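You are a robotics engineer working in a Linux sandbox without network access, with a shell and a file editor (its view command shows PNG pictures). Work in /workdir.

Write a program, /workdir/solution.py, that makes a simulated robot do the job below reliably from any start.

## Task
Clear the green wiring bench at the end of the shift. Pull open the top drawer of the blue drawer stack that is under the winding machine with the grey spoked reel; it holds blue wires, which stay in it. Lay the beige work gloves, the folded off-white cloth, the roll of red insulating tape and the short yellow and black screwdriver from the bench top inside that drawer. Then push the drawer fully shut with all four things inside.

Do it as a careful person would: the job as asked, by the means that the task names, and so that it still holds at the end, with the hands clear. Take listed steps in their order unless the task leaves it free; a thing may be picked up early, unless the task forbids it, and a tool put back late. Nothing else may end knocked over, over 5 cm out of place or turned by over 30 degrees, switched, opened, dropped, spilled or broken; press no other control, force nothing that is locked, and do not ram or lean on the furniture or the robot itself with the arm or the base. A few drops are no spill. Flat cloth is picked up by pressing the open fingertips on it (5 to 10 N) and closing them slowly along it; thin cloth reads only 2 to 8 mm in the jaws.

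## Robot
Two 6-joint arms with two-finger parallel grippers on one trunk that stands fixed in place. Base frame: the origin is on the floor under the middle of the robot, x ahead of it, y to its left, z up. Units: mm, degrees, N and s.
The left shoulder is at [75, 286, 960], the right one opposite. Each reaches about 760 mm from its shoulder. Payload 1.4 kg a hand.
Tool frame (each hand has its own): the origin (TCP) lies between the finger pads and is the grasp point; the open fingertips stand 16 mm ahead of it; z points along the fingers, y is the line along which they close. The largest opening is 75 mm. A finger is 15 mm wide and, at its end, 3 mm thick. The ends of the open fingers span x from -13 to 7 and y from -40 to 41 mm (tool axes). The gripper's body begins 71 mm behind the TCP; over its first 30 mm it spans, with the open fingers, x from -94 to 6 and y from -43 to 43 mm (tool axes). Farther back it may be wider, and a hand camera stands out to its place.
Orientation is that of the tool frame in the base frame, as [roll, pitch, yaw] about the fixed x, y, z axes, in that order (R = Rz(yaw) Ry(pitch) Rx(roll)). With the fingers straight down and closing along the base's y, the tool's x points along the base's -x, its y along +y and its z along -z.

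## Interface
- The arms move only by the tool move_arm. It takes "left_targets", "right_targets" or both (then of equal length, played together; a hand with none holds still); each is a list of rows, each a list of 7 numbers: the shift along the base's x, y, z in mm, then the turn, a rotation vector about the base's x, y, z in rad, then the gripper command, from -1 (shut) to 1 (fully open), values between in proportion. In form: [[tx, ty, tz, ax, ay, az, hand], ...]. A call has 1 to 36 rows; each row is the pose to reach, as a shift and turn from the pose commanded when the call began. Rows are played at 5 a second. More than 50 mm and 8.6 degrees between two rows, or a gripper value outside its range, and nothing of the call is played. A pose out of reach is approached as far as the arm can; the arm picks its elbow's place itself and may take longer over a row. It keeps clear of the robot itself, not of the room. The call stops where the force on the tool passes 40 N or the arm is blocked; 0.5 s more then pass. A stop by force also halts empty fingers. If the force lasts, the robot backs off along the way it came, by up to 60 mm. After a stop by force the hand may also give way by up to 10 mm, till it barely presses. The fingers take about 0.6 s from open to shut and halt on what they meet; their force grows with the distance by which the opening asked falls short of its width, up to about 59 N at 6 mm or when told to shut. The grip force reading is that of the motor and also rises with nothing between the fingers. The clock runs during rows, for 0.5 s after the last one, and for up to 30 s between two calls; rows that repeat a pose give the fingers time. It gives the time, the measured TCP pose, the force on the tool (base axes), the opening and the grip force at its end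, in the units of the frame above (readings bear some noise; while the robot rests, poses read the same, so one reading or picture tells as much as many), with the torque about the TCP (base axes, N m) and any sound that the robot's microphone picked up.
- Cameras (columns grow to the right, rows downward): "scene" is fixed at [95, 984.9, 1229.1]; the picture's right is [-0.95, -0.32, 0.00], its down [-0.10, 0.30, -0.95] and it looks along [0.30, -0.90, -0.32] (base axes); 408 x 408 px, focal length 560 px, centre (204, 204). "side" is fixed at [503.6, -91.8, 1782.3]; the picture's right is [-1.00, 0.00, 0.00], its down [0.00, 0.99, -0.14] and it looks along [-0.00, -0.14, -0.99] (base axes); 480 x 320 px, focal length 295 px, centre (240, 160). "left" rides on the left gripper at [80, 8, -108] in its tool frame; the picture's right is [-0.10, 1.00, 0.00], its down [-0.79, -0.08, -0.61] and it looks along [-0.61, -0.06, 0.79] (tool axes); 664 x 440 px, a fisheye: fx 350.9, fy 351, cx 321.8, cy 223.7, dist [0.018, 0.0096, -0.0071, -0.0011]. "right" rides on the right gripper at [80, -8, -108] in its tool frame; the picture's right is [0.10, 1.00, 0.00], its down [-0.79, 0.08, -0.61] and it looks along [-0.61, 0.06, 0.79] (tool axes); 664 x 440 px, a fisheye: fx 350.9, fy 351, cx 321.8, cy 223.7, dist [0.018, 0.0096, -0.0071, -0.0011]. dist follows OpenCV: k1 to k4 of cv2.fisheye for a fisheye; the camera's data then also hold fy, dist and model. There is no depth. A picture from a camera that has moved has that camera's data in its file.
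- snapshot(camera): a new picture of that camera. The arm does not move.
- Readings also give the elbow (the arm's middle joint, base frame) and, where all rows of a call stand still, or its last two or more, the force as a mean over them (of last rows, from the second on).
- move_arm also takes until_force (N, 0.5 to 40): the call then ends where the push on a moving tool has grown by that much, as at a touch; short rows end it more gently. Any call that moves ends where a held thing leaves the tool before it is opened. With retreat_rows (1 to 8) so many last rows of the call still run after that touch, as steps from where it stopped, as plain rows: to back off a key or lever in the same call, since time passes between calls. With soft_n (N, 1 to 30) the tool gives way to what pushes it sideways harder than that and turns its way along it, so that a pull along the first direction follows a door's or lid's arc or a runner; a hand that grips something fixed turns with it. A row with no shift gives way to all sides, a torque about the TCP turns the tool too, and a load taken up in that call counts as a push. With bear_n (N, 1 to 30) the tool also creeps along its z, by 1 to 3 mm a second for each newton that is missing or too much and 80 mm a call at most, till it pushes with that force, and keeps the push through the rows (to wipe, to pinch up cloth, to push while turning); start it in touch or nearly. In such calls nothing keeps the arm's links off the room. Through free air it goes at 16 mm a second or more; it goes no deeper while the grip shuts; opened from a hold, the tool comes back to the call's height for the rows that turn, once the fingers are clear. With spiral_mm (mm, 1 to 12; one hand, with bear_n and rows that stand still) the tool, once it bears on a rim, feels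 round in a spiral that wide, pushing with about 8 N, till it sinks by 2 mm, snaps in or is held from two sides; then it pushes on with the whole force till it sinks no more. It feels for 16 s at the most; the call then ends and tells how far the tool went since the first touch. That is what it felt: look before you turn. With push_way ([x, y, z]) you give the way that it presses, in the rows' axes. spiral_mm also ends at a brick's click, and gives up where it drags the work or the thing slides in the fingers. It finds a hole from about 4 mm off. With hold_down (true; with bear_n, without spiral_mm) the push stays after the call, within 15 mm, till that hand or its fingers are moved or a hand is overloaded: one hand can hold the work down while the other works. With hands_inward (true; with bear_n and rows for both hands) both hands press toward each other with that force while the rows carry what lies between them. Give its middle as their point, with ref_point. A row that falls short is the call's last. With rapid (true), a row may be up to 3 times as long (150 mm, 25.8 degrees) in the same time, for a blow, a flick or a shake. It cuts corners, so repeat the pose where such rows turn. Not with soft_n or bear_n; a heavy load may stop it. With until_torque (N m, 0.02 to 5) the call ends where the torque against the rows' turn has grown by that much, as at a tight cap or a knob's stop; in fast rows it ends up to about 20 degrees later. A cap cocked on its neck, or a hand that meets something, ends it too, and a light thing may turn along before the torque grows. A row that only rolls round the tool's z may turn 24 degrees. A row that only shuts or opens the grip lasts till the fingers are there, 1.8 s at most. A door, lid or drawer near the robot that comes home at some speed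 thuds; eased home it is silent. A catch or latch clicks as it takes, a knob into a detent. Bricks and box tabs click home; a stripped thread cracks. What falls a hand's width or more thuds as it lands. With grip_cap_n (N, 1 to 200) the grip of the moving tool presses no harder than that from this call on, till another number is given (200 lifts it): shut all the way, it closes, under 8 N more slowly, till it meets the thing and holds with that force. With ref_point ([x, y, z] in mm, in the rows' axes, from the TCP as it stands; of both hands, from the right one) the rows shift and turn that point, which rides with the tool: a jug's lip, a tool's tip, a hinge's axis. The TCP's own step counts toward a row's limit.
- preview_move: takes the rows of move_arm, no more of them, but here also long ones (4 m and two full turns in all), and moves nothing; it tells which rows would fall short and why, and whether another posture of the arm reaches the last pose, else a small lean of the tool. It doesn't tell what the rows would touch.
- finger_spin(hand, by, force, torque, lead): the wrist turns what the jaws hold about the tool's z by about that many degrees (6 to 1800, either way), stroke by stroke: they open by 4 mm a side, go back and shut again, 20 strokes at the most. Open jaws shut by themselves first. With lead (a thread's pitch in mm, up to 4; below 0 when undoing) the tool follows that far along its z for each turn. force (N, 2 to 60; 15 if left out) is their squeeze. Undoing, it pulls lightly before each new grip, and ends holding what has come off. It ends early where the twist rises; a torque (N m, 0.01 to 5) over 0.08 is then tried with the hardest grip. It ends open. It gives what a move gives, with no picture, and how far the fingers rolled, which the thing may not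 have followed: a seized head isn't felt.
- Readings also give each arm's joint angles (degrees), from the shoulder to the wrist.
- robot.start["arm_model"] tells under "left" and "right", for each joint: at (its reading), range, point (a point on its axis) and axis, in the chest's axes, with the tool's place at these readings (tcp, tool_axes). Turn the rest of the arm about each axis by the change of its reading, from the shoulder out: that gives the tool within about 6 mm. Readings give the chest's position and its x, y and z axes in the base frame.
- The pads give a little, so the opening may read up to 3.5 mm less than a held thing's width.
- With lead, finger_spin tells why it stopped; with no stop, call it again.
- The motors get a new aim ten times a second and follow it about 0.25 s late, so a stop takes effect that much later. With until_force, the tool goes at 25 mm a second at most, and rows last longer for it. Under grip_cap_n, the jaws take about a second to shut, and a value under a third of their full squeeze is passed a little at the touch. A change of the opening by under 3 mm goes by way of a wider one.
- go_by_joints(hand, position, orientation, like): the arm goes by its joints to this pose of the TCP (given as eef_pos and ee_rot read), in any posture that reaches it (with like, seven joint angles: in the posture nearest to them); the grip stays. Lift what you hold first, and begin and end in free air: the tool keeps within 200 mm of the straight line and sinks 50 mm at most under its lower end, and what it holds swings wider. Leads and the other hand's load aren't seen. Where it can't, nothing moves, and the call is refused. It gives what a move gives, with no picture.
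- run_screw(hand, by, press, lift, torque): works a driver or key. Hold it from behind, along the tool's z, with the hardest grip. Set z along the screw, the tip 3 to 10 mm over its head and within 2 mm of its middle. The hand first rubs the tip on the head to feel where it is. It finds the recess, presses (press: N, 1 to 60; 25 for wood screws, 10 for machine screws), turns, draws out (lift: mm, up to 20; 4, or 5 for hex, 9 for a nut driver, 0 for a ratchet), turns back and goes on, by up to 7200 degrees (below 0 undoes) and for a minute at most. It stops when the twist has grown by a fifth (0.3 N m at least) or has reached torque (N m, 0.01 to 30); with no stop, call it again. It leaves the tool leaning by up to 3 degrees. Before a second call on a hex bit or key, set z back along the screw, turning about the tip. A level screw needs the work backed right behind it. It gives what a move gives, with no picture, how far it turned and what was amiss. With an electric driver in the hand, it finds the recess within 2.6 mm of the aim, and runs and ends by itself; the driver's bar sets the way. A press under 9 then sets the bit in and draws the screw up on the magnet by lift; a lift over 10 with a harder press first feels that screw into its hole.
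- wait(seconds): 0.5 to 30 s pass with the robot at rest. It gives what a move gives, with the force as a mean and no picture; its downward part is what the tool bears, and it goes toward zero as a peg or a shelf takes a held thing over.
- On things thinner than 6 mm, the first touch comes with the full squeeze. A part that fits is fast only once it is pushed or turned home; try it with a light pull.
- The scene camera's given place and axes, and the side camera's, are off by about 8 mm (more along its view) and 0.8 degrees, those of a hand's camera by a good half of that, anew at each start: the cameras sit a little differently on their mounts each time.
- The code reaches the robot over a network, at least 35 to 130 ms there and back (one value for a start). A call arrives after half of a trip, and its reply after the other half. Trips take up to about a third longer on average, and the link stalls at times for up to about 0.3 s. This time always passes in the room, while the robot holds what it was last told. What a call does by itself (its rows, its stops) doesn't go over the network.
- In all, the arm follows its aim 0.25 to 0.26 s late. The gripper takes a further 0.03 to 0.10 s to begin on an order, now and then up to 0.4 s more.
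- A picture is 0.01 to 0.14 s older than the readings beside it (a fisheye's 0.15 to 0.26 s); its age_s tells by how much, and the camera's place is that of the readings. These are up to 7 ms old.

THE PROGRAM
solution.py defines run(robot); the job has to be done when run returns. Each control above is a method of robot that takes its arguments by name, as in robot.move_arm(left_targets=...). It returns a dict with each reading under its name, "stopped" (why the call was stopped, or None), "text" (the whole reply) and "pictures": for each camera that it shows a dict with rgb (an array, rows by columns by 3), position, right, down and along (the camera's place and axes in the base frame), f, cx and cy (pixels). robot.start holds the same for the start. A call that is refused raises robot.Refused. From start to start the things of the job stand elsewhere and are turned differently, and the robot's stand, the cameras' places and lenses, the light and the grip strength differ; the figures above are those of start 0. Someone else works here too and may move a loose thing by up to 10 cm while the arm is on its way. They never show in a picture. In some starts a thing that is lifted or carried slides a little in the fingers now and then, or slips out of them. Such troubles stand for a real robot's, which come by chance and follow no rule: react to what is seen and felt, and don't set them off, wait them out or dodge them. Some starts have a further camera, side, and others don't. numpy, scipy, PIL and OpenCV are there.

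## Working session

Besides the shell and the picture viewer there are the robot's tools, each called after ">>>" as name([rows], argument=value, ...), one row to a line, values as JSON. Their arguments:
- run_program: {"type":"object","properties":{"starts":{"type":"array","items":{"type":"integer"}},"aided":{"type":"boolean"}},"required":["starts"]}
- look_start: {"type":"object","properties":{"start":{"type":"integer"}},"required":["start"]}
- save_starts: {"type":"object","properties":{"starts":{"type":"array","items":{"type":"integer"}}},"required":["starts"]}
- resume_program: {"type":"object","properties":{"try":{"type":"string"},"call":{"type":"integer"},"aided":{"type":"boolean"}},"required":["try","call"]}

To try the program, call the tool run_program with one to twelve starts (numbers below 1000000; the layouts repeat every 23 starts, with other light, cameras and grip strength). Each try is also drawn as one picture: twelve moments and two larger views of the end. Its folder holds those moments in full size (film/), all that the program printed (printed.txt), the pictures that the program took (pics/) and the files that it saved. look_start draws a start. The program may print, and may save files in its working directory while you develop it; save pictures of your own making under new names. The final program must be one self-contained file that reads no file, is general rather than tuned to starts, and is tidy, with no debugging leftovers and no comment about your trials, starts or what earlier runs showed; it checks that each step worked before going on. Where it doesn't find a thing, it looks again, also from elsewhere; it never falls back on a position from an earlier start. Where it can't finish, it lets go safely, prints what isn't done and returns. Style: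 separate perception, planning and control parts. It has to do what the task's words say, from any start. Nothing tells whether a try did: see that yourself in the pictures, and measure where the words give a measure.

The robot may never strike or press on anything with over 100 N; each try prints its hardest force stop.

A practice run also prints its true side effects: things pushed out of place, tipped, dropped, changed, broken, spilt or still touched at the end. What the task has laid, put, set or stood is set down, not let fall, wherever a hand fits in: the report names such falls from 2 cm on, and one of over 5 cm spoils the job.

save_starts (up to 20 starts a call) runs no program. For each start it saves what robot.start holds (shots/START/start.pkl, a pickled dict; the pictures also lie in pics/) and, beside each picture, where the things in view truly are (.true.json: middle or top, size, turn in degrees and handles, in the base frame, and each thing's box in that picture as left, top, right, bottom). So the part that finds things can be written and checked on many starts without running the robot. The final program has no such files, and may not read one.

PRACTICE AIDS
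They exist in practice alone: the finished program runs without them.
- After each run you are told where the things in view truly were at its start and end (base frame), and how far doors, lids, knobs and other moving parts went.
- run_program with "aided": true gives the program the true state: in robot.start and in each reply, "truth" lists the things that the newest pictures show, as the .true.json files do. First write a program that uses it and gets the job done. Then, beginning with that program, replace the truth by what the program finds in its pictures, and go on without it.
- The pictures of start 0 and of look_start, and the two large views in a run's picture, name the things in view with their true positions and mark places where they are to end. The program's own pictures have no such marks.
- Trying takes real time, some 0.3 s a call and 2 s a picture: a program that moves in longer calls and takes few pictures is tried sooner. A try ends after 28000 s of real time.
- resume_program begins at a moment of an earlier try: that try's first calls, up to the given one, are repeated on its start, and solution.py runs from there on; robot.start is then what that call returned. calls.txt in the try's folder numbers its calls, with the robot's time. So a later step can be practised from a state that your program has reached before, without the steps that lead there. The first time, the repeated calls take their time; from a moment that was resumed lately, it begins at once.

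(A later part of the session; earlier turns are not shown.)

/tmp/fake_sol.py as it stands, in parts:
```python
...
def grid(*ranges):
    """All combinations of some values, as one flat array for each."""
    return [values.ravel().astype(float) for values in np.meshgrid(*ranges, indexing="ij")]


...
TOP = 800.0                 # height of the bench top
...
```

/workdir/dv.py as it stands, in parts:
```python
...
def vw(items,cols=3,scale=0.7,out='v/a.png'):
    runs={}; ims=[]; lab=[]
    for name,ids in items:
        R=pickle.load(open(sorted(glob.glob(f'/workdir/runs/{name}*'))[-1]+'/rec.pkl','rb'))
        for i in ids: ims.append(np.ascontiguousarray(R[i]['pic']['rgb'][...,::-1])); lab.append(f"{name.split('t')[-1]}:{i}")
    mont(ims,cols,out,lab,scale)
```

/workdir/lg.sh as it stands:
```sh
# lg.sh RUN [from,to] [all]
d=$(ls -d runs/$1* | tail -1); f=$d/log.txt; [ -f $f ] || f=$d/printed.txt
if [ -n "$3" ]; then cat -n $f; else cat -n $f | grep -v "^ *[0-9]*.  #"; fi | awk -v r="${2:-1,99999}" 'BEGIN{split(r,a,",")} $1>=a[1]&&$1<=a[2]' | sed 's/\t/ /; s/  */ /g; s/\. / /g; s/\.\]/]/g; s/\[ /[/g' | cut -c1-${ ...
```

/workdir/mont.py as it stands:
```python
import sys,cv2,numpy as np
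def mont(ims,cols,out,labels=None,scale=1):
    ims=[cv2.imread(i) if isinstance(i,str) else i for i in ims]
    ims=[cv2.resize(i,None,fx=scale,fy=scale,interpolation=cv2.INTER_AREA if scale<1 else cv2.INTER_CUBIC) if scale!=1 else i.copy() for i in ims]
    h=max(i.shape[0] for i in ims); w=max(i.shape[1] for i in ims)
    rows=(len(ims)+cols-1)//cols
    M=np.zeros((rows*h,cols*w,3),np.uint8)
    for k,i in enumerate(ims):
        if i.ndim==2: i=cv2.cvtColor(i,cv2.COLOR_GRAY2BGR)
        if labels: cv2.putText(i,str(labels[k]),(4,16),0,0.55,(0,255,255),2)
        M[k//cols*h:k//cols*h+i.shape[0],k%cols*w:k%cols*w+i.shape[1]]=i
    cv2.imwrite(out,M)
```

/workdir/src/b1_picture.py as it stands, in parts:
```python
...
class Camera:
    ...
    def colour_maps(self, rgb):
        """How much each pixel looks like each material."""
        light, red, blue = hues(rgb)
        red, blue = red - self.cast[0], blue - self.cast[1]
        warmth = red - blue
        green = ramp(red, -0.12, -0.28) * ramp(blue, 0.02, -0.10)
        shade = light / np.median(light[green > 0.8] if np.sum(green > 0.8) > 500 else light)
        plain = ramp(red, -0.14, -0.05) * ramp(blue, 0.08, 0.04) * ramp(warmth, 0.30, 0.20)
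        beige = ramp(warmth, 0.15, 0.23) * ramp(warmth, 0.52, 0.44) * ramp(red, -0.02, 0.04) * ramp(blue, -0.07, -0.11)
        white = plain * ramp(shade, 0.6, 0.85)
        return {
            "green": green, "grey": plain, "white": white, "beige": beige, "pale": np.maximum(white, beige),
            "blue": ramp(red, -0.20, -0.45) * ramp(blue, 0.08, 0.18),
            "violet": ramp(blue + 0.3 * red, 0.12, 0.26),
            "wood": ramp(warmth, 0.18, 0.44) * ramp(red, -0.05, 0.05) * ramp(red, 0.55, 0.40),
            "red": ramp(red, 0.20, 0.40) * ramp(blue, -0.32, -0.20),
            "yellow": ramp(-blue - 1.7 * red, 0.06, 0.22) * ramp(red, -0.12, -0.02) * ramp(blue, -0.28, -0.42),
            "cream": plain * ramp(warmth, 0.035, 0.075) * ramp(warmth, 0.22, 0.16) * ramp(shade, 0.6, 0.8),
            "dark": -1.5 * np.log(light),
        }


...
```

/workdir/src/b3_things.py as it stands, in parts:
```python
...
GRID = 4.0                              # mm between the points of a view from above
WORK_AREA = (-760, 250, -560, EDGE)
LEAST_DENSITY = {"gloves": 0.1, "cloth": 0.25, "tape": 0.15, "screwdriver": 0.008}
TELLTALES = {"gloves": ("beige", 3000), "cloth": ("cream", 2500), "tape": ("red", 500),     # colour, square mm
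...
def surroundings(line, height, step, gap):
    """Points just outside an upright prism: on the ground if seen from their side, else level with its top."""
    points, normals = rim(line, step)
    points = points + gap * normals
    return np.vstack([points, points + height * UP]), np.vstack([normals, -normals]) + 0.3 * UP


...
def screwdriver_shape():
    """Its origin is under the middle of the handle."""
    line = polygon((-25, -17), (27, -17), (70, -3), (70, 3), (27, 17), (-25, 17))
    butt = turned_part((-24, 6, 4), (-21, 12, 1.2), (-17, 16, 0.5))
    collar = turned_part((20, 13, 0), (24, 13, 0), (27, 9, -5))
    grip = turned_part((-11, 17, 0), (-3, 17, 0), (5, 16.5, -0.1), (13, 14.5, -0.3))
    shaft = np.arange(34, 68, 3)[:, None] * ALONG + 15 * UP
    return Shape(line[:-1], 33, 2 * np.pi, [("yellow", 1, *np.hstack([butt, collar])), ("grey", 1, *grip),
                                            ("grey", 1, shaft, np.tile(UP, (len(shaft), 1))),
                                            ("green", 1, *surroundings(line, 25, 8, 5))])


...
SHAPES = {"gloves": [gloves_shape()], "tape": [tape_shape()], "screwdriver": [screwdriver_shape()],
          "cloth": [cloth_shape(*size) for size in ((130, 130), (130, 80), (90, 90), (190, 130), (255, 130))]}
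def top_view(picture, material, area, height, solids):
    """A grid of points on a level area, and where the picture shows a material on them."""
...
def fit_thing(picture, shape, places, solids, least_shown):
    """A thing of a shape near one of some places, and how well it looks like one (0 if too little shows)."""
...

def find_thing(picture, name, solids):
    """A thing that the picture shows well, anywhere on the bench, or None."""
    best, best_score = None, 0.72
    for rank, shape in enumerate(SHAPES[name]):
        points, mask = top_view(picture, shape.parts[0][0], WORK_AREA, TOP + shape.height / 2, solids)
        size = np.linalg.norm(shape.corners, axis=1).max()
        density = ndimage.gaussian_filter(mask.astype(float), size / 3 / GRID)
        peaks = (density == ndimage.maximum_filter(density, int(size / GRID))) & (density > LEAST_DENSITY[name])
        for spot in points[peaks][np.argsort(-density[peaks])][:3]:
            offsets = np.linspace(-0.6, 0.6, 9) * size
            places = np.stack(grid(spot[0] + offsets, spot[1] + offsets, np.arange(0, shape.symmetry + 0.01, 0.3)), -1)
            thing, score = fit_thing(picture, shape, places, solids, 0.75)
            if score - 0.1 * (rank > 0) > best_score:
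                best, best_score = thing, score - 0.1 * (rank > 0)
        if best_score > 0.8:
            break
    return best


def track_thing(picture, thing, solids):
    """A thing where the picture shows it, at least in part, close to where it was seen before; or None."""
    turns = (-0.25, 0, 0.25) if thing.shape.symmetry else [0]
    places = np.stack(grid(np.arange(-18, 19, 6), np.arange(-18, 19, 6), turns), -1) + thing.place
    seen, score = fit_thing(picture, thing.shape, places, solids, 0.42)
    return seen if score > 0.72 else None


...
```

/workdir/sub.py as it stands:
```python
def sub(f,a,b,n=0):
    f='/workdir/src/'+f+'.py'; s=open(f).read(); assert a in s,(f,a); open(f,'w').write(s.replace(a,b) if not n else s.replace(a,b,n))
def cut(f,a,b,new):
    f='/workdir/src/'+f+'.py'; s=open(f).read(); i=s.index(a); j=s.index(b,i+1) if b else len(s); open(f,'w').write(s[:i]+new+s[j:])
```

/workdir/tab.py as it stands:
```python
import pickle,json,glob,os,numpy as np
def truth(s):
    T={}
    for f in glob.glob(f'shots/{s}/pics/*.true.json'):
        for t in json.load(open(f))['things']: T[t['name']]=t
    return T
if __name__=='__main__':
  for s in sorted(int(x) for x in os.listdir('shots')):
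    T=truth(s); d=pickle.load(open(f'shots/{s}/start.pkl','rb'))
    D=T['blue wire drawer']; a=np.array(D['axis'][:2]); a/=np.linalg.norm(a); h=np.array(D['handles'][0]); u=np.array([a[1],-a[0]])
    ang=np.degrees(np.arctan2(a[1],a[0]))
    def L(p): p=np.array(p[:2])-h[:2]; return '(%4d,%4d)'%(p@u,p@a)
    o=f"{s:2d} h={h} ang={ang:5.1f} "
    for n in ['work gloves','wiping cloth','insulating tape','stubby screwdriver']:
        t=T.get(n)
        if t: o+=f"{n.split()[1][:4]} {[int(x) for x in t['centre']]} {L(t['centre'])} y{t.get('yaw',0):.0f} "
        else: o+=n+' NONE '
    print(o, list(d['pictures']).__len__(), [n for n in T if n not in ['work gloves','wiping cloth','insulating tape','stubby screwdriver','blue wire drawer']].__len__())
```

```bash
cd /workdir && sh lg.sh 012_start4 53,110 all 150; echo; sh lg.sh 012_start4 131,145 all 150;  sh lg.sh 012_start4 166,197 all 150; sh lg.sh 012_start4 229,246 all 150; sh lg.sh 012_start4 268,288 all 150
```

```text
 53 look 10 #35 l at [-248 35 806] fits [230 0] d [3.5 -4.6 -0.2] [0.5 -0.5 -19.8] sum [3.5 -4.6 -0.2] [0.5 -0.5 -19.8] drawn 374.6 374.1
 54 still True [18 15 17 17 22 20 23 28 28 32 27 32 28 20 18 17 12 14 3 -9 -18 -30 -37]
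 55 #36 79s l n2 d=[0.6 4.9 15.1] p=[-246.8 41.2 838.2] F=[1.2 -1.1 2.3] o=61.8 g=0 
 56 #37 79s l n1 d=[-1.1 -0.6 3.1] p=[-247.6 41.4 838.8] F=[0.1 -1.3 0 ] o=61.8 g=0 
 57 #38 81s l n4 d=[0 -27.5 -5.3] p=[-249.6 16.3 840 ] F=[0.5 4.1 3.1] o=61.8 g=0 
 58 #39 82s l n1 d=[0 -6.9 -1.3] p=[-250.7 9.4 838.6] F=[-0.3 4.1 3.1] o=61.8 g=0 
 59 #40 82s l n1 d=[0 -6.9 -1.3] p=[-249.7 1.9 837.6] F=[0.4 5.2 3.7] o=61.8 g=0 
 60 #41 83s l n1 d=[0 -6.9 -1.3] p=[-249 -5.1 835.4] F=[1 8.7 5.4] o=61.5 g=0 
 61 #42 84s l n1 d=[0 -6.9 -1.3] p=[-248.8 -5.4 834.9] F=[3.9 22.5 11 ] o=61.2 g=0 
 62 press [3.8 3.8 3.2 3 9.5] 6.6 [-248.3 -5.9 815.1]
 63 #43 85s l n1 d=[1 3 -2.1] p=[-249 -5.4 835.2] F=[2.4 15.3 7.2] o=61.2 g=0 
 64 #44 86s l n1 d=[1.2 2.9 -2.4] p=[-249.5 -5.1 835.3] F=[1.9 9 4.6] o=61.5 g=0 
 65 ! #45 87s l n5 d=[0 0 0] p=[-250.2 -1.6 837.1] F=[1.6 10.3 4.5] o=32.7 g=0 stopped in row 1 (left hand): the force on the tool passed its limit at
 66 the left arm was stopped: stopped in row 1 (left hand): the force on the tool passed its limit at 40 N (the readings are from after the stop); the
 67 #46 88s l n3 d=[0 0 0] p=[-250 -1.6 835.8] F=[0.4 3.5 1.7] o=46.8 g=0 
 68 #47 89s l n5 d=[0.8 44.3 6.5] p=[-247.5 41.9 831.1] F=[-0.4 -3.6 -3.4] o=46.8 g=0 
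 69 == gloves #47 89.4
 70 plan_gloves 1.0 [61 139 809] [-11 49 89 16 -23 -63]
 71 #48 94s l n14 d=[122.2 76.2 237.4] p=[-128.3 116.1 1069.4] F=[-0 -1.3 -0.2] o=46.8 g=0 
 72 #49 95s l n2 d=[0 0 0] p=[-128.3 116.3 1071.1] F=[0.9 -2.6 -0.4] o=74.7 g=0 
 73 look 11 #50 l at [-131 118 1068] fits [247 35] d [0.9 -1.2 -1.7] [-3.2 1.3 -3.3] sum [0.9 -1.2 -1.7] [-3.2 1.3 -3.3] drawn 375.1 374.1
 74 sight gloves (-263 -71 3) e(-6 1 3) 
 75 plan_gloves 1.0 [63 139 809] [-11 48 88 17 -24 -62]
 76 #51 100s l n14 d=[-117.9 -76.1 -249.5] p=[-244.3 37.7 833.7] F=[-0.3 -1.6 1.8] o=74.7 g=0 
 77 #52 101s l n2 d=[0 0 0] p=[-244.5 38 832.8] F=[0.3 -0.7 2.3] o=61.8 g=0 
 78 look 12 #53 l at [-244 37 813] fits [209 0] d [3.4 -4.5 -0.2] [0.9 -0.8 -19.7] sum [3.4 -4.5 -0.2] [0.9 -0.8 -19.7] drawn 375.1 374.1
 79 still True [20 17 22 13 21 23 25 25 27 30 23 33 38 30 25 13 10 1 2 -3 -24 -37 -38]
 80 #54 103s l n2 d=[-2.5 2.9 8.4] p=[-246.5 40.9 841.4] F=[0.2 -1.5 -0.4] o=61.8 g=0 
 81 #55 104s l n4 d=[0 -27.5 -5.3] p=[-248.3 16.6 838.7] F=[0.6 2.4 3.5] o=61.8 g=0 
 82 #56 105s l n1 d=[0 -6.9 -1.3] p=[-248.6 10 836.9] F=[-0.2 3.5 2.2] o=61.8 g=0 
 83 #57 106s l n1 d=[0 -6.9 -1.3] p=[-248.2 3.6 835.6] F=[-0.5 3.1 2.9] o=61.8 g=0 
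 84 #58 106s l n1 d=[0 -6.9 -1.3] p=[-247.7 -3.3 834.6] F=[0.9 3.8 2.8] o=61.8 g=0 
 85 #59 107s l n1 d=[0 -6.9 -1.3] p=[-247.6 -5.4 833.5] F=[3.3 20.6 10.6] o=61.5 g=0 
 86 ! #60 108s l n1 d=[0 -6.9 -1.3] p=[-248.9 -4.4 835 ] F=[0.9 1 -0.5] o=61.8 g=0 stopped in row 1 (left hand): the force on the tool passed its limi
 87 the left arm was stopped: stopped in row 1 (left hand): the force on the tool passed its limit at 40 N (the readings are from after the stop); the
 88 #61 110s l n3 d=[0 0 0] p=[-248.4 -4.5 835.1] F=[0.3 2.7 1.3] o=74.7 g=0 
 89 #62 111s l n5 d=[1 44.2 7.8] p=[-246.4 38.7 831.5] F=[-0.2 -6.1 -6.7] o=74.7 g=0 
 90 == gloves #62 111.3
 91 plan_gloves 1.0 [63 139 809] [-11 48 88 17 -24 -62]
 92 #63 116s l n14 d=[121.1 78.2 237 ] p=[-125.6 115.2 1066.5] F=[-0.3 1.1 -2.6] o=74.7 g=0 
 93 look 13 #64 l at [-130 116 1064] fits [242 37] d [1 -1.3 -1.7] [-4.2 1.3 -2.3] sum [1 -1.3 -1.7] [-4.2 1.3 -2.3] drawn 376.1 374.1
 94 sight gloves (-265 -73 0) e(-7 -1 0) 
 95 plan_gloves 1.0 [57 139 809] [-12 50 91 14 -20 -64]
 96 #65 120s l n14 d=[-122.5 -75 -244.9] p=[-246.9 38.9 838.6] F=[0.1 -0.9 1.9] o=74.7 g=0 
 97 #66 121s l n2 d=[0 0 0] p=[-247.4 39.4 837.8] F=[0.4 -0.8 2.2] o=61.8 g=0 
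 98 look 14 #67 l at [-246 38 818] fits [205 0] d [3.4 -4.5 -0.3] [1.1 -0.9 -19.4] sum [3.4 -4.5 -0.3] [1.1 -0.9 -19.4] drawn 376.1 374.1
 99 still True [14 20 23 17 18 20 27 28 34 42 38 43 46 44 42 31 32 15 13 12 0 -20 -28]
 100 #68 123s l n1 d=[-1.9 1.7 3.2] p=[-248.8 41.1 841.6] F=[0.6 -1.2 1.7] o=61.8 g=0 
 101 #69 124s l n4 d=[0 -27.5 -5.3] p=[-251 16.6 836.6] F=[0.7 3 2.2] o=61.8 g=0 
 102 #70 125s l n1 d=[0 -6.9 -1.3] p=[-251.3 9.6 834.8] F=[-0.3 3 2.8] o=61.8 g=0 
 103 #71 126s l n1 d=[0 -6.9 -1.3] p=[-251.2 2.1 833.9] F=[-0.5 5 3.7] o=61.8 g=0 
 104 #72 126s l n1 d=[0 -6.9 -1.3] p=[-251.1 -4.1 833.3] F=[0.5 6.4 3.6] o=61.8 g=0 
 105 #73 127s l n1 d=[0 -6.9 -1.3] p=[-250.6 -5.6 832.7] F=[2.4 18.2 8.9] o=61.5 g=0 
 106 press [3.1 2.9 2.4 3.2 8.5] 6.1 [-249.5 -6.6 813.3]
 107 #74 128s l n1 d=[1.3 3 -0.3] p=[-250.4 -5.6 833 ] F=[2 9.5 4.4] o=61.5 g=0 
 108 #75 129s l n1 d=[1.1 2.9 -0.6] p=[-250.5 -5.3 833.3] F=[0.2 2.8 1.1] o=61.5 g=0 
 109 #76 131s l n5 d=[0 0 0] p=[-250.9 -2.2 834.6] F=[1.7 9.1 3.4] o=28.8 g=58 
 110 grip gloves 28.8

 131 sight cloth (-422 -300 1) e(-2 -1 1) 
 132 #92 172s r n1 d=[-1.3 -0.5 3.5] p=[-439 -240.2 852 ] F=[1.6 -4.2 -0.8] o=75.0 g=0 
 133 #93 172s r n1 d=[-0.5 -0.8 4.9] p=[-439.2 -239.7 855.2] F=[1.3 -6.3 -0.7] o=75.0 g=0 
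 134 #94 173s r n1 d=[-0.3 -1.3 1.7] p=[-440.2 -239.5 855.4] F=[0.3 0.1 -2.1] o=75.0 g=0 
 135 #95 174s r n3 d=[0 0 -21] p=[-439.2 -244.5 849 ] F=[-0.3 0.1 1.4] o=75.0 g=0 
 136 #96 175s r n1 d=[0 0 -7] p=[-438.8 -244.3 841.2] F=[-0.2 -2.3 2.3] o=75.0 g=0 
 137 #97 176s r n1 d=[0 0 -7] p=[-439.1 -244.7 834.4] F=[0.3 -0.4 1.9] o=75.0 g=0 
 138 #98 177s r n1 d=[0 0 -7] p=[-439.2 -244.1 827.2] F=[0.3 -3.9 0.6] o=75.0 g=0 
 139 #99 178s r n1 d=[0 0 -7] p=[-439.7 -244.5 823.4] F=[-0.1 2.3 5.6] o=75.0 g=0 
 140 #100 178s r n1 d=[0 0 -7] p=[-439 -244.5 823 ] F=[0.6 -1.1 8.1] o=75.0 g=0 
 141 press [13.1 12.3 12.5 12.3 15.5 22.1] 9.8 [-441.6 -248.4 821.3]
 142 #101 179s r n2 d=[0 0 -6] p=[-439.5 -244.6 822.7] F=[0.6 -1.7 11.9] o=75.0 g=0 
 143 #102 188s r n12 d=[0 0 0] p=[-436.3 -253.5 820.5] F=[-0.2 1.4 7.5] o=7.8 g=15 
 144 grip cloth 7.8
 145 #103 192s r n16 d=[0 50 160] p=[-440.5 -194.8 957.5] F=[0.7 -7.2 0.7] o=7.2 g=12 
 166 sight tape (-37 -96 0) e(-1 -1 0) 
 167 #118 223s r n1 d=[0.5 2.1 1.9] p=[-33.4 -90.7 858.4] F=[-2.5 -0.5 0.3] o=75.0 g=0 
 168 #119 224s r n1 d=[-3.3 2.4 -2.3] p=[-37.7 -87.9 848.9] F=[0.2 -0.9 0.6] o=75.0 g=0 
 169 #120 224s r n1 d=[1 -0.4 7.2] p=[-38.4 -87.6 851.5] F=[-3.7 -0.2 -2.8] o=75.0 g=0 
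 170 #121 226s r n3 d=[0 0 -21] p=[-37.2 -88.7 839.1] F=[-1.4 0.2 0.2] o=75.0 g=0 
 171 #122 226s r n1 d=[0 0 -7] p=[-34.7 -89.5 836.7] F=[2.7 -1.9 2.2] o=75.0 g=0 
 172 #123 227s r n1 d=[0 0 -7] p=[-34.5 -89 830.6] F=[-1.8 -0.3 2 ] o=75.0 g=0 
 173 #124 228s r n1 d=[0 0 -7] p=[-34.2 -89.1 824.4] F=[2.5 -0.4 1.2] o=75.0 g=0 
 174 #125 229s r n1 d=[0 0 -7] p=[-33.4 -89.5 820.4] F=[-2.7 0.6 3.8] o=75.0 g=0 
 175 #126 230s r n1 d=[0 0 -7] p=[-33.4 -89.9 820 ] F=[4.6 -2.4 6 ] o=74.7 g=0 
 176 press [4 8.6 9.5 10.3 13.3 19.9] 9.6 [-40.4 -94.2 816.2]
 177 #127 230s r n1 d=[0 0 11.6] p=[-33.4 -89.4 820.9] F=[1.7 -2.3 2.3] o=75.0 g=0 
 178 #128 233s r n5 d=[0 0 0] p=[-33.4 -90.1 820.5] F=[3 -1.6 2.1] o=61.2 g=22 
 179 grip tape 61.2
 180 #129 235s r n6 d=[0 0 60] p=[-41 -86.8 857.6] F=[-7.4 3.8 -2.9] o=61.2 g=22 
 181 plan_set_down 1.7 [-105 120 622] [44 18 64 43 -31 88]
 182 #130 239s r n13 d=[-64 206.8 14.1] p=[-97.2 121.5 881 ] F=[9.2 -0.1 0.2] o=61.2 g=22 
 183 look 22 #131 r at [-101 121 878] fits [336 0] d [0.7 2.4 1.8] [-4.2 -0.7 -2.9] sum [0.7 2.4 1.8] [-4.2 -0.7 -2.9] drawn 368.4 374.1
 184 #132 241s r n1 d=[-3.6 -0.8 -6.3] p=[-104 121.1 873.8] F=[9.1 0.6 -0.7] o=61.2 g=22 
 185 #133 244s r n14 d=[0 0 -185] p=[-102.3 121.7 699 ] F=[-3 -0.2 2.3] o=61.2 g=22 
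 186 #134 245s r n1 d=[0 0 -7] p=[-102.2 121.5 692.3] F=[-1.3 0.4 1.3] o=61.2 g=22 
 187 #135 246s r n1 d=[0 0 -7] p=[-104.3 121.1 684.2] F=[-4.2 0.4 1.7] o=61.2 g=21 
 188 #136 247s r n1 d=[0 0 -7] p=[-105.9 121.1 676.7] F=[-1.4 -0.1 1.6] o=61.2 g=21 
 189 #137 248s r n1 d=[0 0 -7] p=[-105.9 120.8 669.6] F=[-4.8 -0.1 1.9] o=61.2 g=22 
 190 #138 248s r n1 d=[0 0 -7] p=[-105.7 120.9 662.3] F=[-2.5 0.7 1.9] o=61.2 g=22 
 191 #139 249s r n1 d=[0 0 -7] p=[-105.8 120.4 656.5] F=[-8.6 -0.4 4.2] o=61.2 g=22 
 192 #140 250s r n1 d=[0 0 -7] p=[-103.8 119 653 ] F=[-5.1 -0.5 4.5] o=61.2 g=22 
 193 #141 251s r n1 d=[0 0 -7] p=[-101.7 116.9 650.8] F=[-4.3 0.7 6.2] o=61.2 g=22 
 194 press [8.5 8 7.9 7.6 8.8 12.3 17.1] 9.5 [-105.9 116.2 647.9]
 195 #142 251s r n1 d=[0 0 6.6] p=[-101.4 117 651.3] F=[-1.3 0.3 1.5] o=61.2 g=22 
 196 #143 253s r n3 d=[0 0 0] p=[-103.5 117.4 651.6] F=[0.6 0.5 2.1] o=75.0 g=0 
 197 #144 255s r n6 d=[0 0 40] p=[-104.5 118.4 680.5] F=[6.6 -0.4 -3.2] o=75.0 g=0 
 229 look 27 #165 r at [-37 210 890] fits [0 100] d [-2.1 0.8 2.4] [-5.2 -8 6.7] sum [-2.1 0.8 2.4] [-5.2 -8 6.7] drawn 369.5 374.0
 230 #166 292s r n2 d=[6.9 15 -14 ] p=[-23.7 233.6 871.7] F=[-10.1 0.1 -1.9] o=34.8 g=23 
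 231 #167 296s r n14 d=[0 0 -185] p=[-27.7 234.4 682.9] F=[-5.3 0.4 0.4] o=34.8 g=23 
 232 #168 297s r n1 d=[0 0 -7] p=[-27.4 234.9 676.7] F=[-5.2 0.7 1.6] o=34.8 g=23 
 233 #169 297s r n1 d=[0 0 -7] p=[-26.4 234.7 670 ] F=[-4.3 -0.2 0.9] o=34.8 g=22 
 234 #170 298s r n1 d=[0 0 -7] p=[-26.5 234.8 662.9] F=[-8.8 0.8 1.7] o=34.8 g=23 
 235 #171 299s r n1 d=[0 0 -7] p=[-26.5 234.8 655.7] F=[-6.7 0.3 2 ] o=34.8 g=22 
 236 #172 300s r n1 d=[0 0 -7] p=[-26.5 235 649.1] F=[-7.3 0.8 3.1] o=34.8 g=23 
 237 #173 301s r n1 d=[0 0 -7] p=[-26.1 234.4 643.3] F=[-2.7 0.4 2.1] o=34.8 g=24 
 238 #174 302s r n1 d=[0 0 -7] p=[-24.4 234.6 639.2] F=[-4.3 -0.3 2 ] o=34.8 g=22 
 239 #175 302s r n1 d=[0 0 -7] p=[-22.4 235.6 634.4] F=[-5.7 1 3 ] o=34.8 g=22 
 240 #176 303s r n1 d=[0 0 -7] p=[-20 236.2 629.8] F=[-6.8 0.2 4.7] o=34.8 g=22 
 241 #177 304s r n1 d=[0 0 -7] p=[-16 237.3 629 ] F=[-9.1 0.3 6.6] o=34.8 g=22 
 242 press [-0.7 -0.3 0.9 3.8 6 8.4 14.6] 10.8 [-21.2 229.2 635.7]
 243 #178 305s r n1 d=[0 0 7.6] p=[-15 237.4 630 ] F=[9.1 -0.4 -1 ] o=34.8 g=22 
 244 #179 307s r n3 d=[0 0 0] p=[-14.8 238 630.4] F=[-0.4 -0.1 -0 ] o=50.7 g=0 
 245 #180 308s r n6 d=[0 0 40] p=[-24.3 237.2 654.6] F=[4.2 0.6 -3.3] o=50.7 g=0 
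 246 #181 311s r n11 d=[0 0 207.4] p=[-24.7 237.6 857.2] F=[0.1 -0.7 -1.7] o=50.7 g=0 
 268 grip handle 11.7
 269 #196 350s l n25 d=[-0 -328.8 0 ] p=[37.6 54.5 705.2] F=[-2.7 9.8 7.2] o=11.7 g=27 
 270 #197 351s l n3 d=[0 -16 0] p=[37.5 38.3 705.6] F=[-3.5 11.1 7.2] o=11.7 g=27 
 271 #198 352s l n2 d=[-0 -4 0] p=[37.1 34.7 705.9] F=[-2.4 9 6.5] o=11.7 g=28 
 272 #199 353s l n2 d=[-0 -4 0] p=[37.3 29.5 706.3] F=[-3.5 11.1 6.1] o=11.7 g=27 
 273 #200 354s l n2 d=[-0 -4 0] p=[37.3 26.8 706 ] F=[-3.5 10.6 7.1] o=11.7 g=26 
 274 #201 355s l n2 d=[-0 -4 0] p=[37.4 22.9 705.9] F=[-3.7 10.6 6.2] o=11.7 g=27 
 275 #202 356s l n2 d=[-0 -4 0] p=[37.1 19.3 706 ] F=[-2.8 10 6.2] o=11.7 g=27 
 276 #203 357s l n2 d=[-0 -4 0] p=[37.2 14.9 706.1] F=[-4.2 10.1 6.1] o=11.7 g=27 
 277 #204 358s l n2 d=[-0 -4 0] p=[37 10.6 706.3] F=[-2.7 10 6.4] o=11.7 g=27 
 278 #205 359s l n2 d=[-0 -4 0] p=[37 5.8 706.2] F=[-3.2 11.8 6 ] o=11.4 g=27 
 279 #206 360s l n2 d=[-0 -4 0] p=[36.8 2.5 706.5] F=[-2.8 10.3 6.8] o=11.4 g=27 
 280 #207 361s l n2 d=[-0 -4 0] p=[36.9 -1.6 706.5] F=[-3.5 9.6 6.8] o=11.4 g=27 
 281 #208 362s l n2 d=[-0 -4 0] p=[36.7 -6.2 706.7] F=[-3.2 11.6 6.4] o=11.4 g=27 
 282 #209 363s l n2 d=[-0 -4 0] p=[36.7 -6.5 705.9] F=[-3.4 14.3 8.9] o=11.7 g=27 
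 283 #210 364s l n2 d=[-0 -4 0] p=[36.6 -7 705.5] F=[-4.3 17.1 8.9] o=11.7 g=26 
 284 #211 365s l n2 d=[-0 -4 0] p=[36.6 -7.4 705.1] F=[-2.7 17.6 9.5] o=11.4 g=27 
 285 press [5.3 6.1 6 5.4 9.1 12.6 16.2] 10.8 [27.1 -15.8 707 ]
 286 #212 366s l n1 d=[-0 5.4 0 ] p=[36.6 -7.7 705.7] F=[5.4 -1.5 1.3] o=11.4 g=26 
 287 #213 367s l n3 d=[0 0 0] p=[40.9 -8.1 693.3] F=[2.3 2.5 1 ] o=55.8 g=0 
 288 #214 368s l n3 d=[11.6 37.3 22.4] p=[51.3 21.6 708.8] F=[3.9 -6.5 -4.4] o=55.8 g=0 
```

```bash
cd /workdir && sh lg.sh 012_start18 1,900 "" 150 | grep -v "look\|sight\|plan_" | head -120
```

```text
 1 base [-189.8 530.6 0 ] -90.2 [-190 531 0]
 2 -- open_drawer #0
 15 grip handle 11.5
 21 -- search_drawer wires #15
 25 in drawer [('wires', np.float64(1152.0))] [-136 144 104 180]
 26 -- search_bench gloves #18
 30 -- search_bench screwdriver #20
 38 == gloves #25 64.5
 39 the gloves are out of reach
 40 == cloth #25 64.5
 41 -- drag cloth #25
 63 press [21.9 23 25.3 23.7 21.7 23.7 30.1] 8.4 [-416.7 -246.8 811.7]
 66 -- search_bench cloth #45
 80 the cloth has moved
 81 == cloth #54 110.8
 86 the cloth has moved
 87 == cloth #56 114.3
 97 the cloth has moved
 98 == cloth #62 122.4
 103 the cloth has moved
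 104 == cloth #64 126.1
 114 the cloth has moved
 115 == cloth #70 134.5
 127 press [11.2 17.4] 6.2 [-403 -91.1 844.7]
 128 the fingers did not get down at the cloth
 129 == cloth #78 147.7
 134 the cloth has moved
 135 == cloth #80 149.4
 145 the cloth has moved
 146 == tape #86 158.0
 166 press [5.8 8.5 9.3 9.4 13.7 20.3] 10.9 [-10.6 -91.2 816.6]
 169 grip tape 59.6
 187 press [5.2 4.8 5.3 5.1 6 12.6 19.6] 14.5 [29.3 50.6 630.1]
 193 in drawer [('tape', np.float64(0.0))] None
 194 -- search_drawer tape #125
 197 in drawer [('tape', np.float64(2480.0))] [0 74 8 88]
 198 laid tape [-1 61 29 91] true [37 46 618] tilt 6 [604.0, 631.0]
 199 == screwdriver #127 220.2
 206 -- search_bench screwdriver #131
 217 the screwdriver is not where it was
 218 == screwdriver #138 251.7
 224 -- search_bench screwdriver #141
 235 the screwdriver is not where it was
 236 == screwdriver #148 278.8
 242 -- search_bench screwdriver #151
 253 the screwdriver is not where it was
 254 == screwdriver #158 305.1
 260 -- search_bench screwdriver #161
 271 the screwdriver is not where it was
 272 == screwdriver #168 331.6
 278 -- search_bench screwdriver #171
 304 the screwdriver is not where it was
 305 == screwdriver #189 390.8
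 311 -- search_bench screwdriver #192
 322 the screwdriver is not where it was
 323 == screwdriver #199 417.0
 329 -- search_bench screwdriver #202
 340 the screwdriver is not where it was
 341 == screwdriver #209 444.5
 347 -- search_bench screwdriver #212
 395 the screwdriver is not where it was
 396 == gloves #246 549.2
 406 still True [15 17 15 18 18 23 29 32 40 38 38 42 40 40 34 31 23 15 16 13 12 9 -4]
 413 press [2.9 2 2.3 2.1 8.7] 6.5 [-249.8 -5.6 811.3]
 417 grip gloves 26.6
 426 in drawer [('gloves', np.float64(11120.0))] [0 164 -44 64]
 427 laid gloves [-96 169 -62 88] true [48 -1 633] tilt 8 [596.0, 669.0]
 428 == cloth #269 603.1
 444 press [5.6 8.5 12.2] 6.6 [-434.9 -58.8 832.6]
 445 the fingers did not get down at the cloth
 447 == cloth #282 624.0
 465 press [10.5 11.6 11.5 12.5 14.1 20.9] 8.4 [-418.4 -70.8 820.3]
 468 grip cloth 4.8
 479 in drawer [('cloth', np.float64(9744.0))] [-104 48 -44 40]
 480 laid cloth [-119 21 -20 120] true [-61 35 649] top 691.0 open 0.19
 481 == screwdriver #307 665.3
 498 press [8.7 13 17.7] 9.0 [-527.7 -75.1 835.2]
 499 the fingers did not get down at the screwdriver
 501 == screwdriver #321 684.1
 522 press [10.6 11.8 13.1 16.3 16.3 19.8 26.3] 10.0 [-529.4 -75.4 815.7]
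 525 grip screwdriver 35.1
 542 press [1.7 2.3 3.6 2.6 4.7 7.5 12.7] 10.1 [-101.7 53.1 629.4]
 548 in drawer [('screwdriver', np.float64(0.0))] None
 549 -- search_drawer screwdriver #360
 553 in drawer [('screwdriver', np.float64(608.0))] [-144 -92 4 76]
 554 laid screwdriver [-140 -78 30 123] true [-131 62 619] tilt 78 [593.0, 646.0]
 555 -- shut_drawer #363
 568 grip handle 11.8
 585 press [9.6 11.2 12 11 12.9 16.5 20.5] 9.5 [-0.9 -11.5 694 ]
 587 ! #391 779s r n3 d=[0 0 0] p=[4.2 -5.8 694.6] F=[0 0.5 -0.2] o=56.2 g=0 right hand out of reach, approached as far as the arm can:row 1 (row 1: t
 590 there is no free way for the right arm
 594 The bench is cleared and the drawer is shut.
 595 clock 803.2 calls 396
```

```bash
cd /workdir && cat t21.py dv.py && python t21.py 012_start18 "[9,28,29,36,52,12,18,19,23,48,68]" v 2>&1 | cut -c1-260 | head -80
```

```text
from dv import *
import dv,sys
def err(th,t): e=th.place-t; return np.r_[e[:2],np.degrees(wrap(e[2],th.shape.symmetry or 1e-9))]
for name in sys.argv[1].split(','):
  g=Run(name); ids=eval(sys.argv[2]) if len(sys.argv)>2 and sys.argv[2] else range(len(g.R)); V=len(sys.argv)>3
  for i in ids:
    p=g.pic(i); sol=bench_solids(p.drawn); out=''; gl=[]
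    for n in THINGS:
        t,z=g.true(i,n)
        if p.r['held'] in THINGS: continue
        on=t is not None and 790<z<822
        dv.DBG.clear(); th=find_thing(p,n,sol+gl); D=list(dv.DBG); vis=likeness(p,SHAPES[n][0],t[None],sol)[0][0] if on else np.zeros(1)
        tr=None
        if on and vis.mean()>.3: dv.DBG.clear(); tr=track_thing(p,Thing(level_pose([*t[:2]+[9,-7],TOP],t[2]+.1),SHAPES[n][0]),sol+gl); D+=dv.DBG
        if th or vis.mean()>.3:
            f=lambda a:'%.0f,%.0f,%.0f'%tuple(err(a,t)) if a and on else ('FALSE%s'%a.place if a else '-')
            out+=f' {n[:2]}[{vis.mean():.1f}] {f(th)}/{f(tr)}'
            if V and (not th and vis.min()>.75 or not tr and vis.mean()>.5): out+=''.join('\n     %s %s %s'%(d[0],d[1].round(2).tolist(),d[2].round(2).tolist()) for d in D[:1]+D[-1:])+'\n'
        if n=='gloves' and on: gl=[Thing(level_pose([*t[:2],TOP],t[2]),SHAPES[n][0]).box]
    if out: print(f'{g.n}:{i}',out,flush=True)
import glob,os
for f in ['a_head','a2_model','b0_thing','b1_picture','b2_bench','b3_things','b4_eyes','c_plan','c2_moves','d_control']:
    if os.path.exists(f'/workdir/src/{f}.py'): exec(compile(open(f'/workdir/src/{f}.py').read(),f,'exec'))
import pickle,time,json
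from tab import truth
from mont import mont
np.set_printoptions(precision=1,suppress=True,linewidth=180)
def load(s): return pickle.load(open(f'/workdir/shots/{s}/start.pkl','rb'))
def tb(D):
    a=unit(D['axis']); h=np.array(D['handles'][0])-a*D['now']; h[2]=0
    return Pose(h,np.array([[a[1],-a[0],0],a,UP]).T)
def tbench(s): return tb(truth(s%23)['blue wire drawer'])
def benerr(b,t): return np.r_[t.into(b.p)[:2],np.degrees(wrap(bearing(b.R[:,0])-bearing(t.R[:,0])))]
def rec(run): return pickle.load(open(glob.glob(f'/workdir/runs/{run:03d}_*')[0]+'/rec.pkl','rb'))
def draw(picture,rgb,model,solids=(),move=(0,0,0),pivot=np.zeros(3),gamma=0.7):
    im=np.clip((rgb[...,::-1]/255)**gamma*255,0,255).astype(np.uint8)
    v=Edges(picture,model(picture.pose.p),solids,pivot); st=np.r_[move,picture.error]
    J,m,t=v.misses(st,4)
    for q,w in zip(v.pixels(v.points,st),t):
        if np.isfinite(q).all(): cv2.circle(im,tuple(np.rint(q).astype(int)),1,(0,255,255) if w>0.6 else (0,0,255),-1)
    return im
class Rig:
    """cameras of a start"""
    def __init__(s,n):
        s.d=d=load(n); s.cam={k:Camera(p) for k,p in d['pictures'].items()}
        s.mount={h:find_mount(s.cam[h],d['pictures'][h],read_tool(d,h),75) for h in('left','right')}
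        T=truth(n); s.T=T; s.base=tb((T if 'blue wire drawer' in T else truth(n%23))['blue wire drawer']).inverse()
    def pic(s,name,data=None,read=None,base=None):
        data=data or s.d['pictures'][name]; read=read or s.d; base=base or s.base
        if name in s.mount:
            t=base@read_tool(read,name)
            p=Picture(s.cam[name],data['rgb'],s.mount[name],np.zeros(3),HAND_SPREAD); p.blank_out(gripper_bodies(read[name+'_opening']))
            p.given=t@s.mount[name]; p.pivot=t.p; p.tool=t
        else:
            g=base@given_pose(data); p=Picture(s.cam[name],data['rgb'],g,g.p,FIXED_SPREAD)
        p.rgb=data['rgb']; p.name=name
        return p
def true_drawn(R):
    last=0
    for r in R:
        for t in r['truth'] or []:
            if 'drawer' in t['name'] and 'now' in t: last=t['now']
        r['drawn']=last
    return R
import types
class Run:
    """recorded looks of a try"""
    def __init__(s,name):
        s.dir=sorted(glob.glob(f'/workdir/runs/{name}*'))[-1]; s.R=pickle.load(open(s.dir+'/rec.pkl','rb')); s.n=int(s.dir.split('start')[-1])
        f=s.dir+'/start.pkl'; s.d=pickle.load(open(f,'rb')) if os.path.exists(f) else load(s.n)
        s.eyes=Eyes(types.SimpleNamespace(start=s.d)); s.B=tbench(s.n).inverse()
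    def pic(s,i,realign=False):
        r=s.R[i]; p=s.eyes.hand_picture(r['cam'],r['pic'],Pose(*r['tool']),r['opening'],r['doubt']); p.rgb=r['pic']['rgb']; p.drawn=r['drawn']; p.r=r
        if realign: p.move,p.fits=align([p],borders_of(bench_bodies(r['drawn'])),bench_solids(r['drawn']),(0,5*(r['drawn']>0),0))
        else: p.error=r['error']
        return p
    def true(s,i,n):
        for t in s.R[i]['truth']:
            if n in t['name']:
                c=s.B.out(t['centre']); B=s.B
                if n=='screwdriver': ax=unit((c-B.out(t['handles'][0]))*[1,1,0]); return np.r_[(c-22*ax)[:2],bearing(ax)],c[2]
                if n=='cloth': o=B.out(t['corners']); return np.r_[c[:2],bearing(o[1]-o[0])],c[2]
                return np.r_[c[:2],bearing(B.R@heading(np.radians(t['yaw']))) if n=='gloves' else 0],c[2]
        return None,None
    def im(s,i,g=0.8): return np.clip((s.R[i]['pic']['rgb'][...,::-1]/255)**g*255,0,255).astype(np.uint8)
def vw(items,cols=3,scale=0.7,out='v/a.png'):
    runs={}; ims=[]; lab=[]
    for name,ids in items:
        R=pickle.load(open(sorted(glob.glob(f'/workdir/runs/{name}*'))[-1]+'/rec.pkl','rb'))
        for i in ids: ims.append(np.ascontiguousarray(R[i]['pic']['rgb'][...,::-1])); lab.append(f"{name.split('t')[-1]}:{i}")
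    mont(ims,cols,out,lab,scale)
18:9  gl[0.8] -/2,5,6 cl[1.0] 1,-2,3/4,-3,2 sc[1.0] -/-1,-2,-1
     [-578.4 -509.     1.7] [0.74, 1.0, 0.0, 0.74] [0.38, 0.01, 0.5, 0.82]
     [-530.4  -79.7    1.5] [1.0, 1.0, 1.0, 1.0] [0.91, 0.95, 0.69, 0.45]

18:28  gl[0.9] 4,-4,-1/1,0,2 cl[1.0] 5,-2,2/3,-4,3 sc[1.0] -/2,-1,0
     [-526.6  -78.2    5.1] [1.0, 1.0, 1.0, 1.0] [0.52, 0.98, 0.99, 0.59]
     [-526.7  -78.6    1.6] [1.0, 1.0, 1.0, 0.89] [0.85, 0.97, 0.88, 0.5]

18:29  gl[0.3] -/- cl[1.0] 5,-1,1/5,1,1 sc[1.0] -/4,-1,-2
     [-519.2  -75.     4.9] [1.0, 1.0, 1.0, 1.0] [0.62, 0.9, 0.96, 0.49]
     [-524.9  -79.3    1.5] [1.0, 1.0, 1.0, 1.0] [0.9, 0.95, 0.7, 0.58]

18:36  gl[1.0] 2,4,3/5,-3,-1 cl[1.0] 5,-3,3/5,-3,3 sc[1.0] -/1,-1,-1
     [-524.3  -72.2    5. ] [1.0, 1.0, 1.0, 1.0] [0.65, 0.98, 0.98, 0.48]
     [-528.2  -79.     1.6] [1.0, 1.0, 1.0, 0.95] [0.86, 0.96, 0.96, 0.5]

18:52  gl[1.0] 13,-7,1/13,-8,1 cl[1.0] 4,-4,5/5,-3,3 sc[0.9] -/2,-0,1
     [-524.9  -70.2    5. ] [1.0, 1.0, 1.0, 1.0] [0.65, 0.98, 0.99, 0.5]
     [-527.5  -78.3    1.6] [1.0, 1.0, 0.92, 0.83] [0.84, 0.97, 0.95, 0.49]

18:12  gl[0.9] 3,-5,-2/3,-4,-2 cl[0.8] -9,-20,88/7,-2,-1 ta[1.0] -0,-1,0/-1,-0,-0 sc[0.6] -/3,-1,-6
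18:18  gl[0.9] 5,11,8/5,11,8 cl[0.7] 3,-32,88/19,-16,-1 ta[0.9] -2,-1,0/-3,0,-0
18:19  gl[0.7] -/-
     [-230.1  -65.9   -0.1] [0.51, 0.95, 0.61] [0.49, 0.97, 0.96]
     [-225.6  -65.4   -0. ] [0.48, 0.95, 0.63] [0.48, 0.96, 0.97]
 cl[0.7] 1,-29,83/13,-18,-5
18:23  gl[1.0] -9,-0,2/-8,-0,2 cl[1.0] -20,-0,3/1,-3,2 ta[1.0] -2,-0,0/-2,-1,-0 sc[0.7] -/6,-1,-13
18:48  gl[1.0] -3,1,3/-5,1,1 cl[0.7] -2,24,2/-1,-3,1 sc[0.7] -/-2,-3,-6
18:68  gl[1.0] -3,-7,-1/-4,-7,-1 cl[1.0] -11,15,4/6,-0,1 sc[0.5] -/8,1,-11
```

```bash
cd /workdir && cat > /tmp/e.py <<'EOF'
from sub import *
cut('b3_things','def find_thing','def track_thing','''def find_thing(picture, name, solids):
    """A thing that the picture shows well, anywhere on the bench, or None. Its usual shape is tried first."""
    for shape, least_shown in zip(SHAPES[name], itertools.chain([0.75], itertools.repeat(0.96))):
        points, mask = top_view(picture, shape.parts[0][0], WORK_AREA, TOP + shape.height / 2, solids)
        size = np.linalg.norm(shape.corners, axis=1).max()
        density = ndimage.gaussian_filter(mask.astype(float), size / 3 / GRID)
        peaks = (density == ndimage.maximum_filter(density, int(size / GRID))) & (density > LEAST_DENSITY[name])
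        offsets, turns = np.linspace(-0.6, 0.6, 9) * size, np.arange(0, shape.symmetry + 0.01, 0.3)
        fits = [fit_thing(picture, shape, np.stack(grid(x + offsets, y + offsets, some), -1), solids, least_shown)
                for x, y, _ in points[peaks][np.argsort(-density[peaks])][:3]
                for some in np.array_split(turns, len(turns) // 7 + 1)]
        thing, score = max(fits, key=lambda fit: fit[1], default=(None, 0))
        if score > GOOD_FIT:
            return thing
    return None


''')
sub('b3_things','score > 0.72','score > GOOD_FIT')
sub('b3_things','LEAST_DENSITY = ','GOOD_FIT = 0.72\nLEAST_DENSITY = ')
sub('b3_things','("green", 1, *surroundings(line, 25, 8, 5))','("ground", 1, *surroundings(line, 25, 8, 5))')
sub('b1_picture','''            "green": green, "grey": plain, "white": white, "beige": beige, "pale": np.maximum(white, beige),
''','''            "green": green, "grey": plain, "white": white, "beige": beige,
            "pale": np.maximum(white, beige), "ground": np.maximum(green, 0.7 * white),
''')
EOF
python /tmp/e.py; (python t21.py 012_start18 "" > /tmp/a18.txt 2>&1 &) ; time python t21.py 012_start4,011_start0,011_start3 "" 2>&1 | cut -c1-200; sleep 20; cat /tmp/a18.txt | cut -c1-200; ls runs
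```

```text
4:0  ta[0.8] -/-2,17,-0
4:1  ta[0.9] -/-1,17,-0
4:2  gl[0.4] -/-3,-35,10 ta[1.0] -/2,13,-0
4:4  gl[0.5] -/4,-10,5
4:6  gl[1.0] -5,-7,-1/-16,-7,-2 cl[0.9] -1,1,-1/0,1,0 ta[1.0] 2,1,0/1,1,-0 sc[1.0] 2,-3,-19/2,-3,-19
4:7  gl[1.0] -4,-7,-1/-13,-6,-2 cl[0.9] 1,1,1/1,0,-1 ta[1.0] 2,1,0/2,1,-0 sc[1.0] 3,-3,-18/3,-3,-18
4:8  gl[1.0] 3,-1,4/5,-5,-2 cl[1.0] 1,1,-2/-1,2,0 ta[0.9] 0,-2,0/-0,-2,-0 sc[1.0] -0,-2,-4/0,-2,-3
4:9  gl[1.0] -5,3,2/-6,1,1 cl[0.7] -/5,0,-2 ta[0.8] 2,-0,0/3,-2,-0
4:10  gl[0.7] -/2,-12,23 ta[0.6] -/-
4:11  gl[1.0] -7,2,2/-6,2,2 cl[0.8] 4,-0,-1/5,-1,-2 ta[0.7] -/3,-2,-0
4:12  gl[0.7] -/6,-21,13 ta[0.7] -/-
4:13  gl[1.0] -6,0,3/-7,-0,0 cl[0.8] 4,1,-3/5,0,-2 ta[0.7] -/3,-1,-0
4:14  gl[0.7] -/9,-17,19 ta[0.7] -/-
4:15  ta[0.9] -/0,-0,-0
4:16  cl[1.0] 1,-2,2/1,-2,2 sc[0.9] -1,-3,4/-2,-4,3
4:17  cl[0.9] -2,-1,1/-2,0,0 sc[0.5] -2,5,175/-0,-2,-5
4:20  ta[1.0] -0,-1,0/-1,-2,-0
4:21  ta[1.0] -1,-1,0/-0,-1,-0
4:23  sc[0.6] -/7,4,-14
4:25  sc[1.0] -0,-3,-1/-0,-3,-1
4:26  sc[1.0] -1,-2,-2/-2,-2,-2
Traceback (most recent call last):
  File "/workdir/t21.py", line 7, in <module>
    p=g.pic(i); sol=bench_solids(p.drawn); out=''; gl=[]
  File "/workdir/dv.py", line 53, in pic
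    r=s.R[i]; p=s.eyes.hand_picture(r['cam'],r['pic'],Pose(*r['tool']),r['opening'],r['doubt']); p.rgb=r['pic']['rgb']; p.drawn=r['drawn']; p.r=r
                                                            ~^^^^^^^^
KeyError: 'tool'
18:0  ta[1.0] -/1,4,-0
18:1  ta[1.0] -/1,17,-0
18:2  gl[0.3] -/-
18:3  gl[0.5] -/-
18:4  gl[0.9] -4,-7,-1/-5,-7,0 cl[0.8] -10,-1,-2/-10,2,1 ta[1.0] 3,1,0/3,1,-0
18:5  gl[0.9] -4,-6,-1/-4,-7,-1 cl[0.8] -10,-0,-3/-11,-0,-3 ta[1.0] 3,1,0/3,1,-0
18:6  gl[0.7] -/6,10,8 cl[0.9] -1,2,-1/-1,2,0 sc[1.0] -0,-2,-1/-1,-2,-1
18:7  cl[1.0] 3,1,-4/4,3,-2 sc[1.0] 7,-1,-9/7,-1,-9
18:8  cl[0.9] 3,-0,-1/2,-2,-1
18:9  gl[0.8] -/2,5,6 cl[1.0] 1,-2,3/4,-3,2 sc[1.0] -1,-2,-1/-1,-2,-1
18:10  gl[0.8] 4,10,8/5,8,6 cl[0.9] 4,-4,2/3,-5,3
18:11  gl[0.6] -/- cl[0.9] -3,-3,-6/-3,-3,-4 sc[0.5] -/0,-1,-2
18:12  gl[0.9] 4,-4,-2/3,-4,-2 cl[0.8] -9,-20,88/7,-2,-1 ta[1.0] -0,-1,0/-1,-0,-0 sc[0.6] -/3,-1,-6
18:13  gl[0.9] 4,10,7/4,10,8 cl[0.8] 7,-6,3/5,-6,1 ta[0.3] -/-
18:14  gl[0.6] -/- cl[0.9] -2,-3,-5/-3,-3,-3 sc[0.4] -/1,-1,-4
18:15  gl[1.0] 3,-4,-1/4,-4,-1 cl[0.9] 7,-3,-0/4,-6,0 ta[1.0] -2,-1,0/-1,-1,-0 sc[0.7] -/3,-1,-5
18:16  gl[0.9] 4,9,8/5,5,2 cl[0.7] 17,-39,-7/18,-14,2 ta[0.7] -/-1,-1,-0
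18:17  gl[0.7] -/- cl[0.7] -/9,-9,0
18:18  gl[0.9] 18,4,-8/5,11,8 cl[0.7] 15,-37,-7/19,-16,-1 ta[0.9] -2,-1,0/-3,0,-0
18:19  gl[0.7] -/- cl[0.7] -/13,-18,-5
18:20  gl[0.9] 5,-4,-1/11,-4,-2 cl[0.8] 8,-6,0/7,-3,2 ta[1.0] -1,-1,0/0,-1,-0
18:21  gl[0.9] 8,-3,-1/5,10,8 cl[0.7] 12,-34,-5/7,-6,3
18:22  gl[0.6] -/- cl[0.9] -0,-3,-4/-1,-1,-2 sc[0.4] -/2,-1,0
18:23  gl[1.0] -9,-0,2/-8,-0,2 cl[1.0] -/1,-3,2 ta[1.0] -2,-0,0/-2,-1,-0 sc[0.7] 5,-1,-14/6,-1,-13
18:24  gl[0.8] 1,-7,2/2,-7,1 cl[0.7] -/- ta[1.0] -5,-1,0/-5,0,-0
18:27  gl[0.6] -/-22,-3,5 cl[0.9] -/1,-4,-6
18:28  gl[0.9] 4,-4,-1/1,0,2 cl[1.0] 5,-2,2/3,-4,3 sc[1.0] 2,-1,-1/2,-1,0
18:29  gl[0.3] -/- cl[1.0] 5,-1,1/5,1,1 sc[1.0] 4,-2,-2/4,-1,-2
18:30  gl[0.5] 50,8,-170/-4,-0,2
18:31  gl[0.5] -/- cl[1.0] 6,-3,1/5,-2,2 sc[1.0] 3,-1,-7/6,-1,-4
18:32  gl[0.9] 14,8,-0/3,3,3 cl[1.0] 6,-3,1/5,-4,1 sc[1.0] 2,-0,-1/2,-0,-1
18:33  gl[0.4] -/- cl[1.0] 4,-2,1/5,-4,1 sc[1.0] 4,-2,-2/4,-2,-2
18:34  gl[0.5] 50,6,-170/-8,13,-6
18:35  gl[0.5] -/- cl[1.0] 6,-2,1/5,-2,2 sc[1.0] 6,-1,-4/6,-1,-4
18:36  gl[1.0] 5,-4,-1/5,-3,-1 cl[1.0] 5,-3,3/5,-3,3 sc[1.0] 3,-0,2/1,-1,-1
18:37  gl[0.4] -/- cl[1.0] 4,-2,2/5,-4,1 sc[1.0] 4,-2,-2/4,-2,-2
18:38  gl[0.5] 49,6,-170/-5,-0,2
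18:39  gl[0.5] -/- cl[1.0] 6,-2,1/3,-5,1 sc[1.0] 6,-1,-5/6,-1,-6
18:40  gl[1.0] 9,1,6/9,1,6 cl[1.0] 6,-2,2/5,-4,3 sc[1.0] 4,-1,2/2,-2,0
18:41  gl[0.4] -/- cl[1.0] 4,-2,1/5,1,1 sc[1.0] 4,-2,-2/4,-2,-2
18:42  gl[0.5] 50,6,-170/-8,9,-4
18:43  gl[0.5] -/- cl[1.0] 6,-2,1/3,-5,1 sc[1.0] 6,-1,-4/6,-1,-4
18:44  gl[0.9] 13,8,-1/4,4,3 cl[1.0] 7,-2,0/6,-3,2 sc[1.0] 3,0,-1/1,-0,-2
003_start0
004_start0
005_start0
006_start3
007_start3
008_start0
009_start0
010_start0
011_start0
012_start18
012_start4
real	0m12.660s
user	0m11.582s
sys	0m1.007s
```

```bash
cd /workdir && python -c "
from dv import *
vw([('012_start18',[12,16,18,21,23,30])],3,0.75)"
```

```text
(no output)
```

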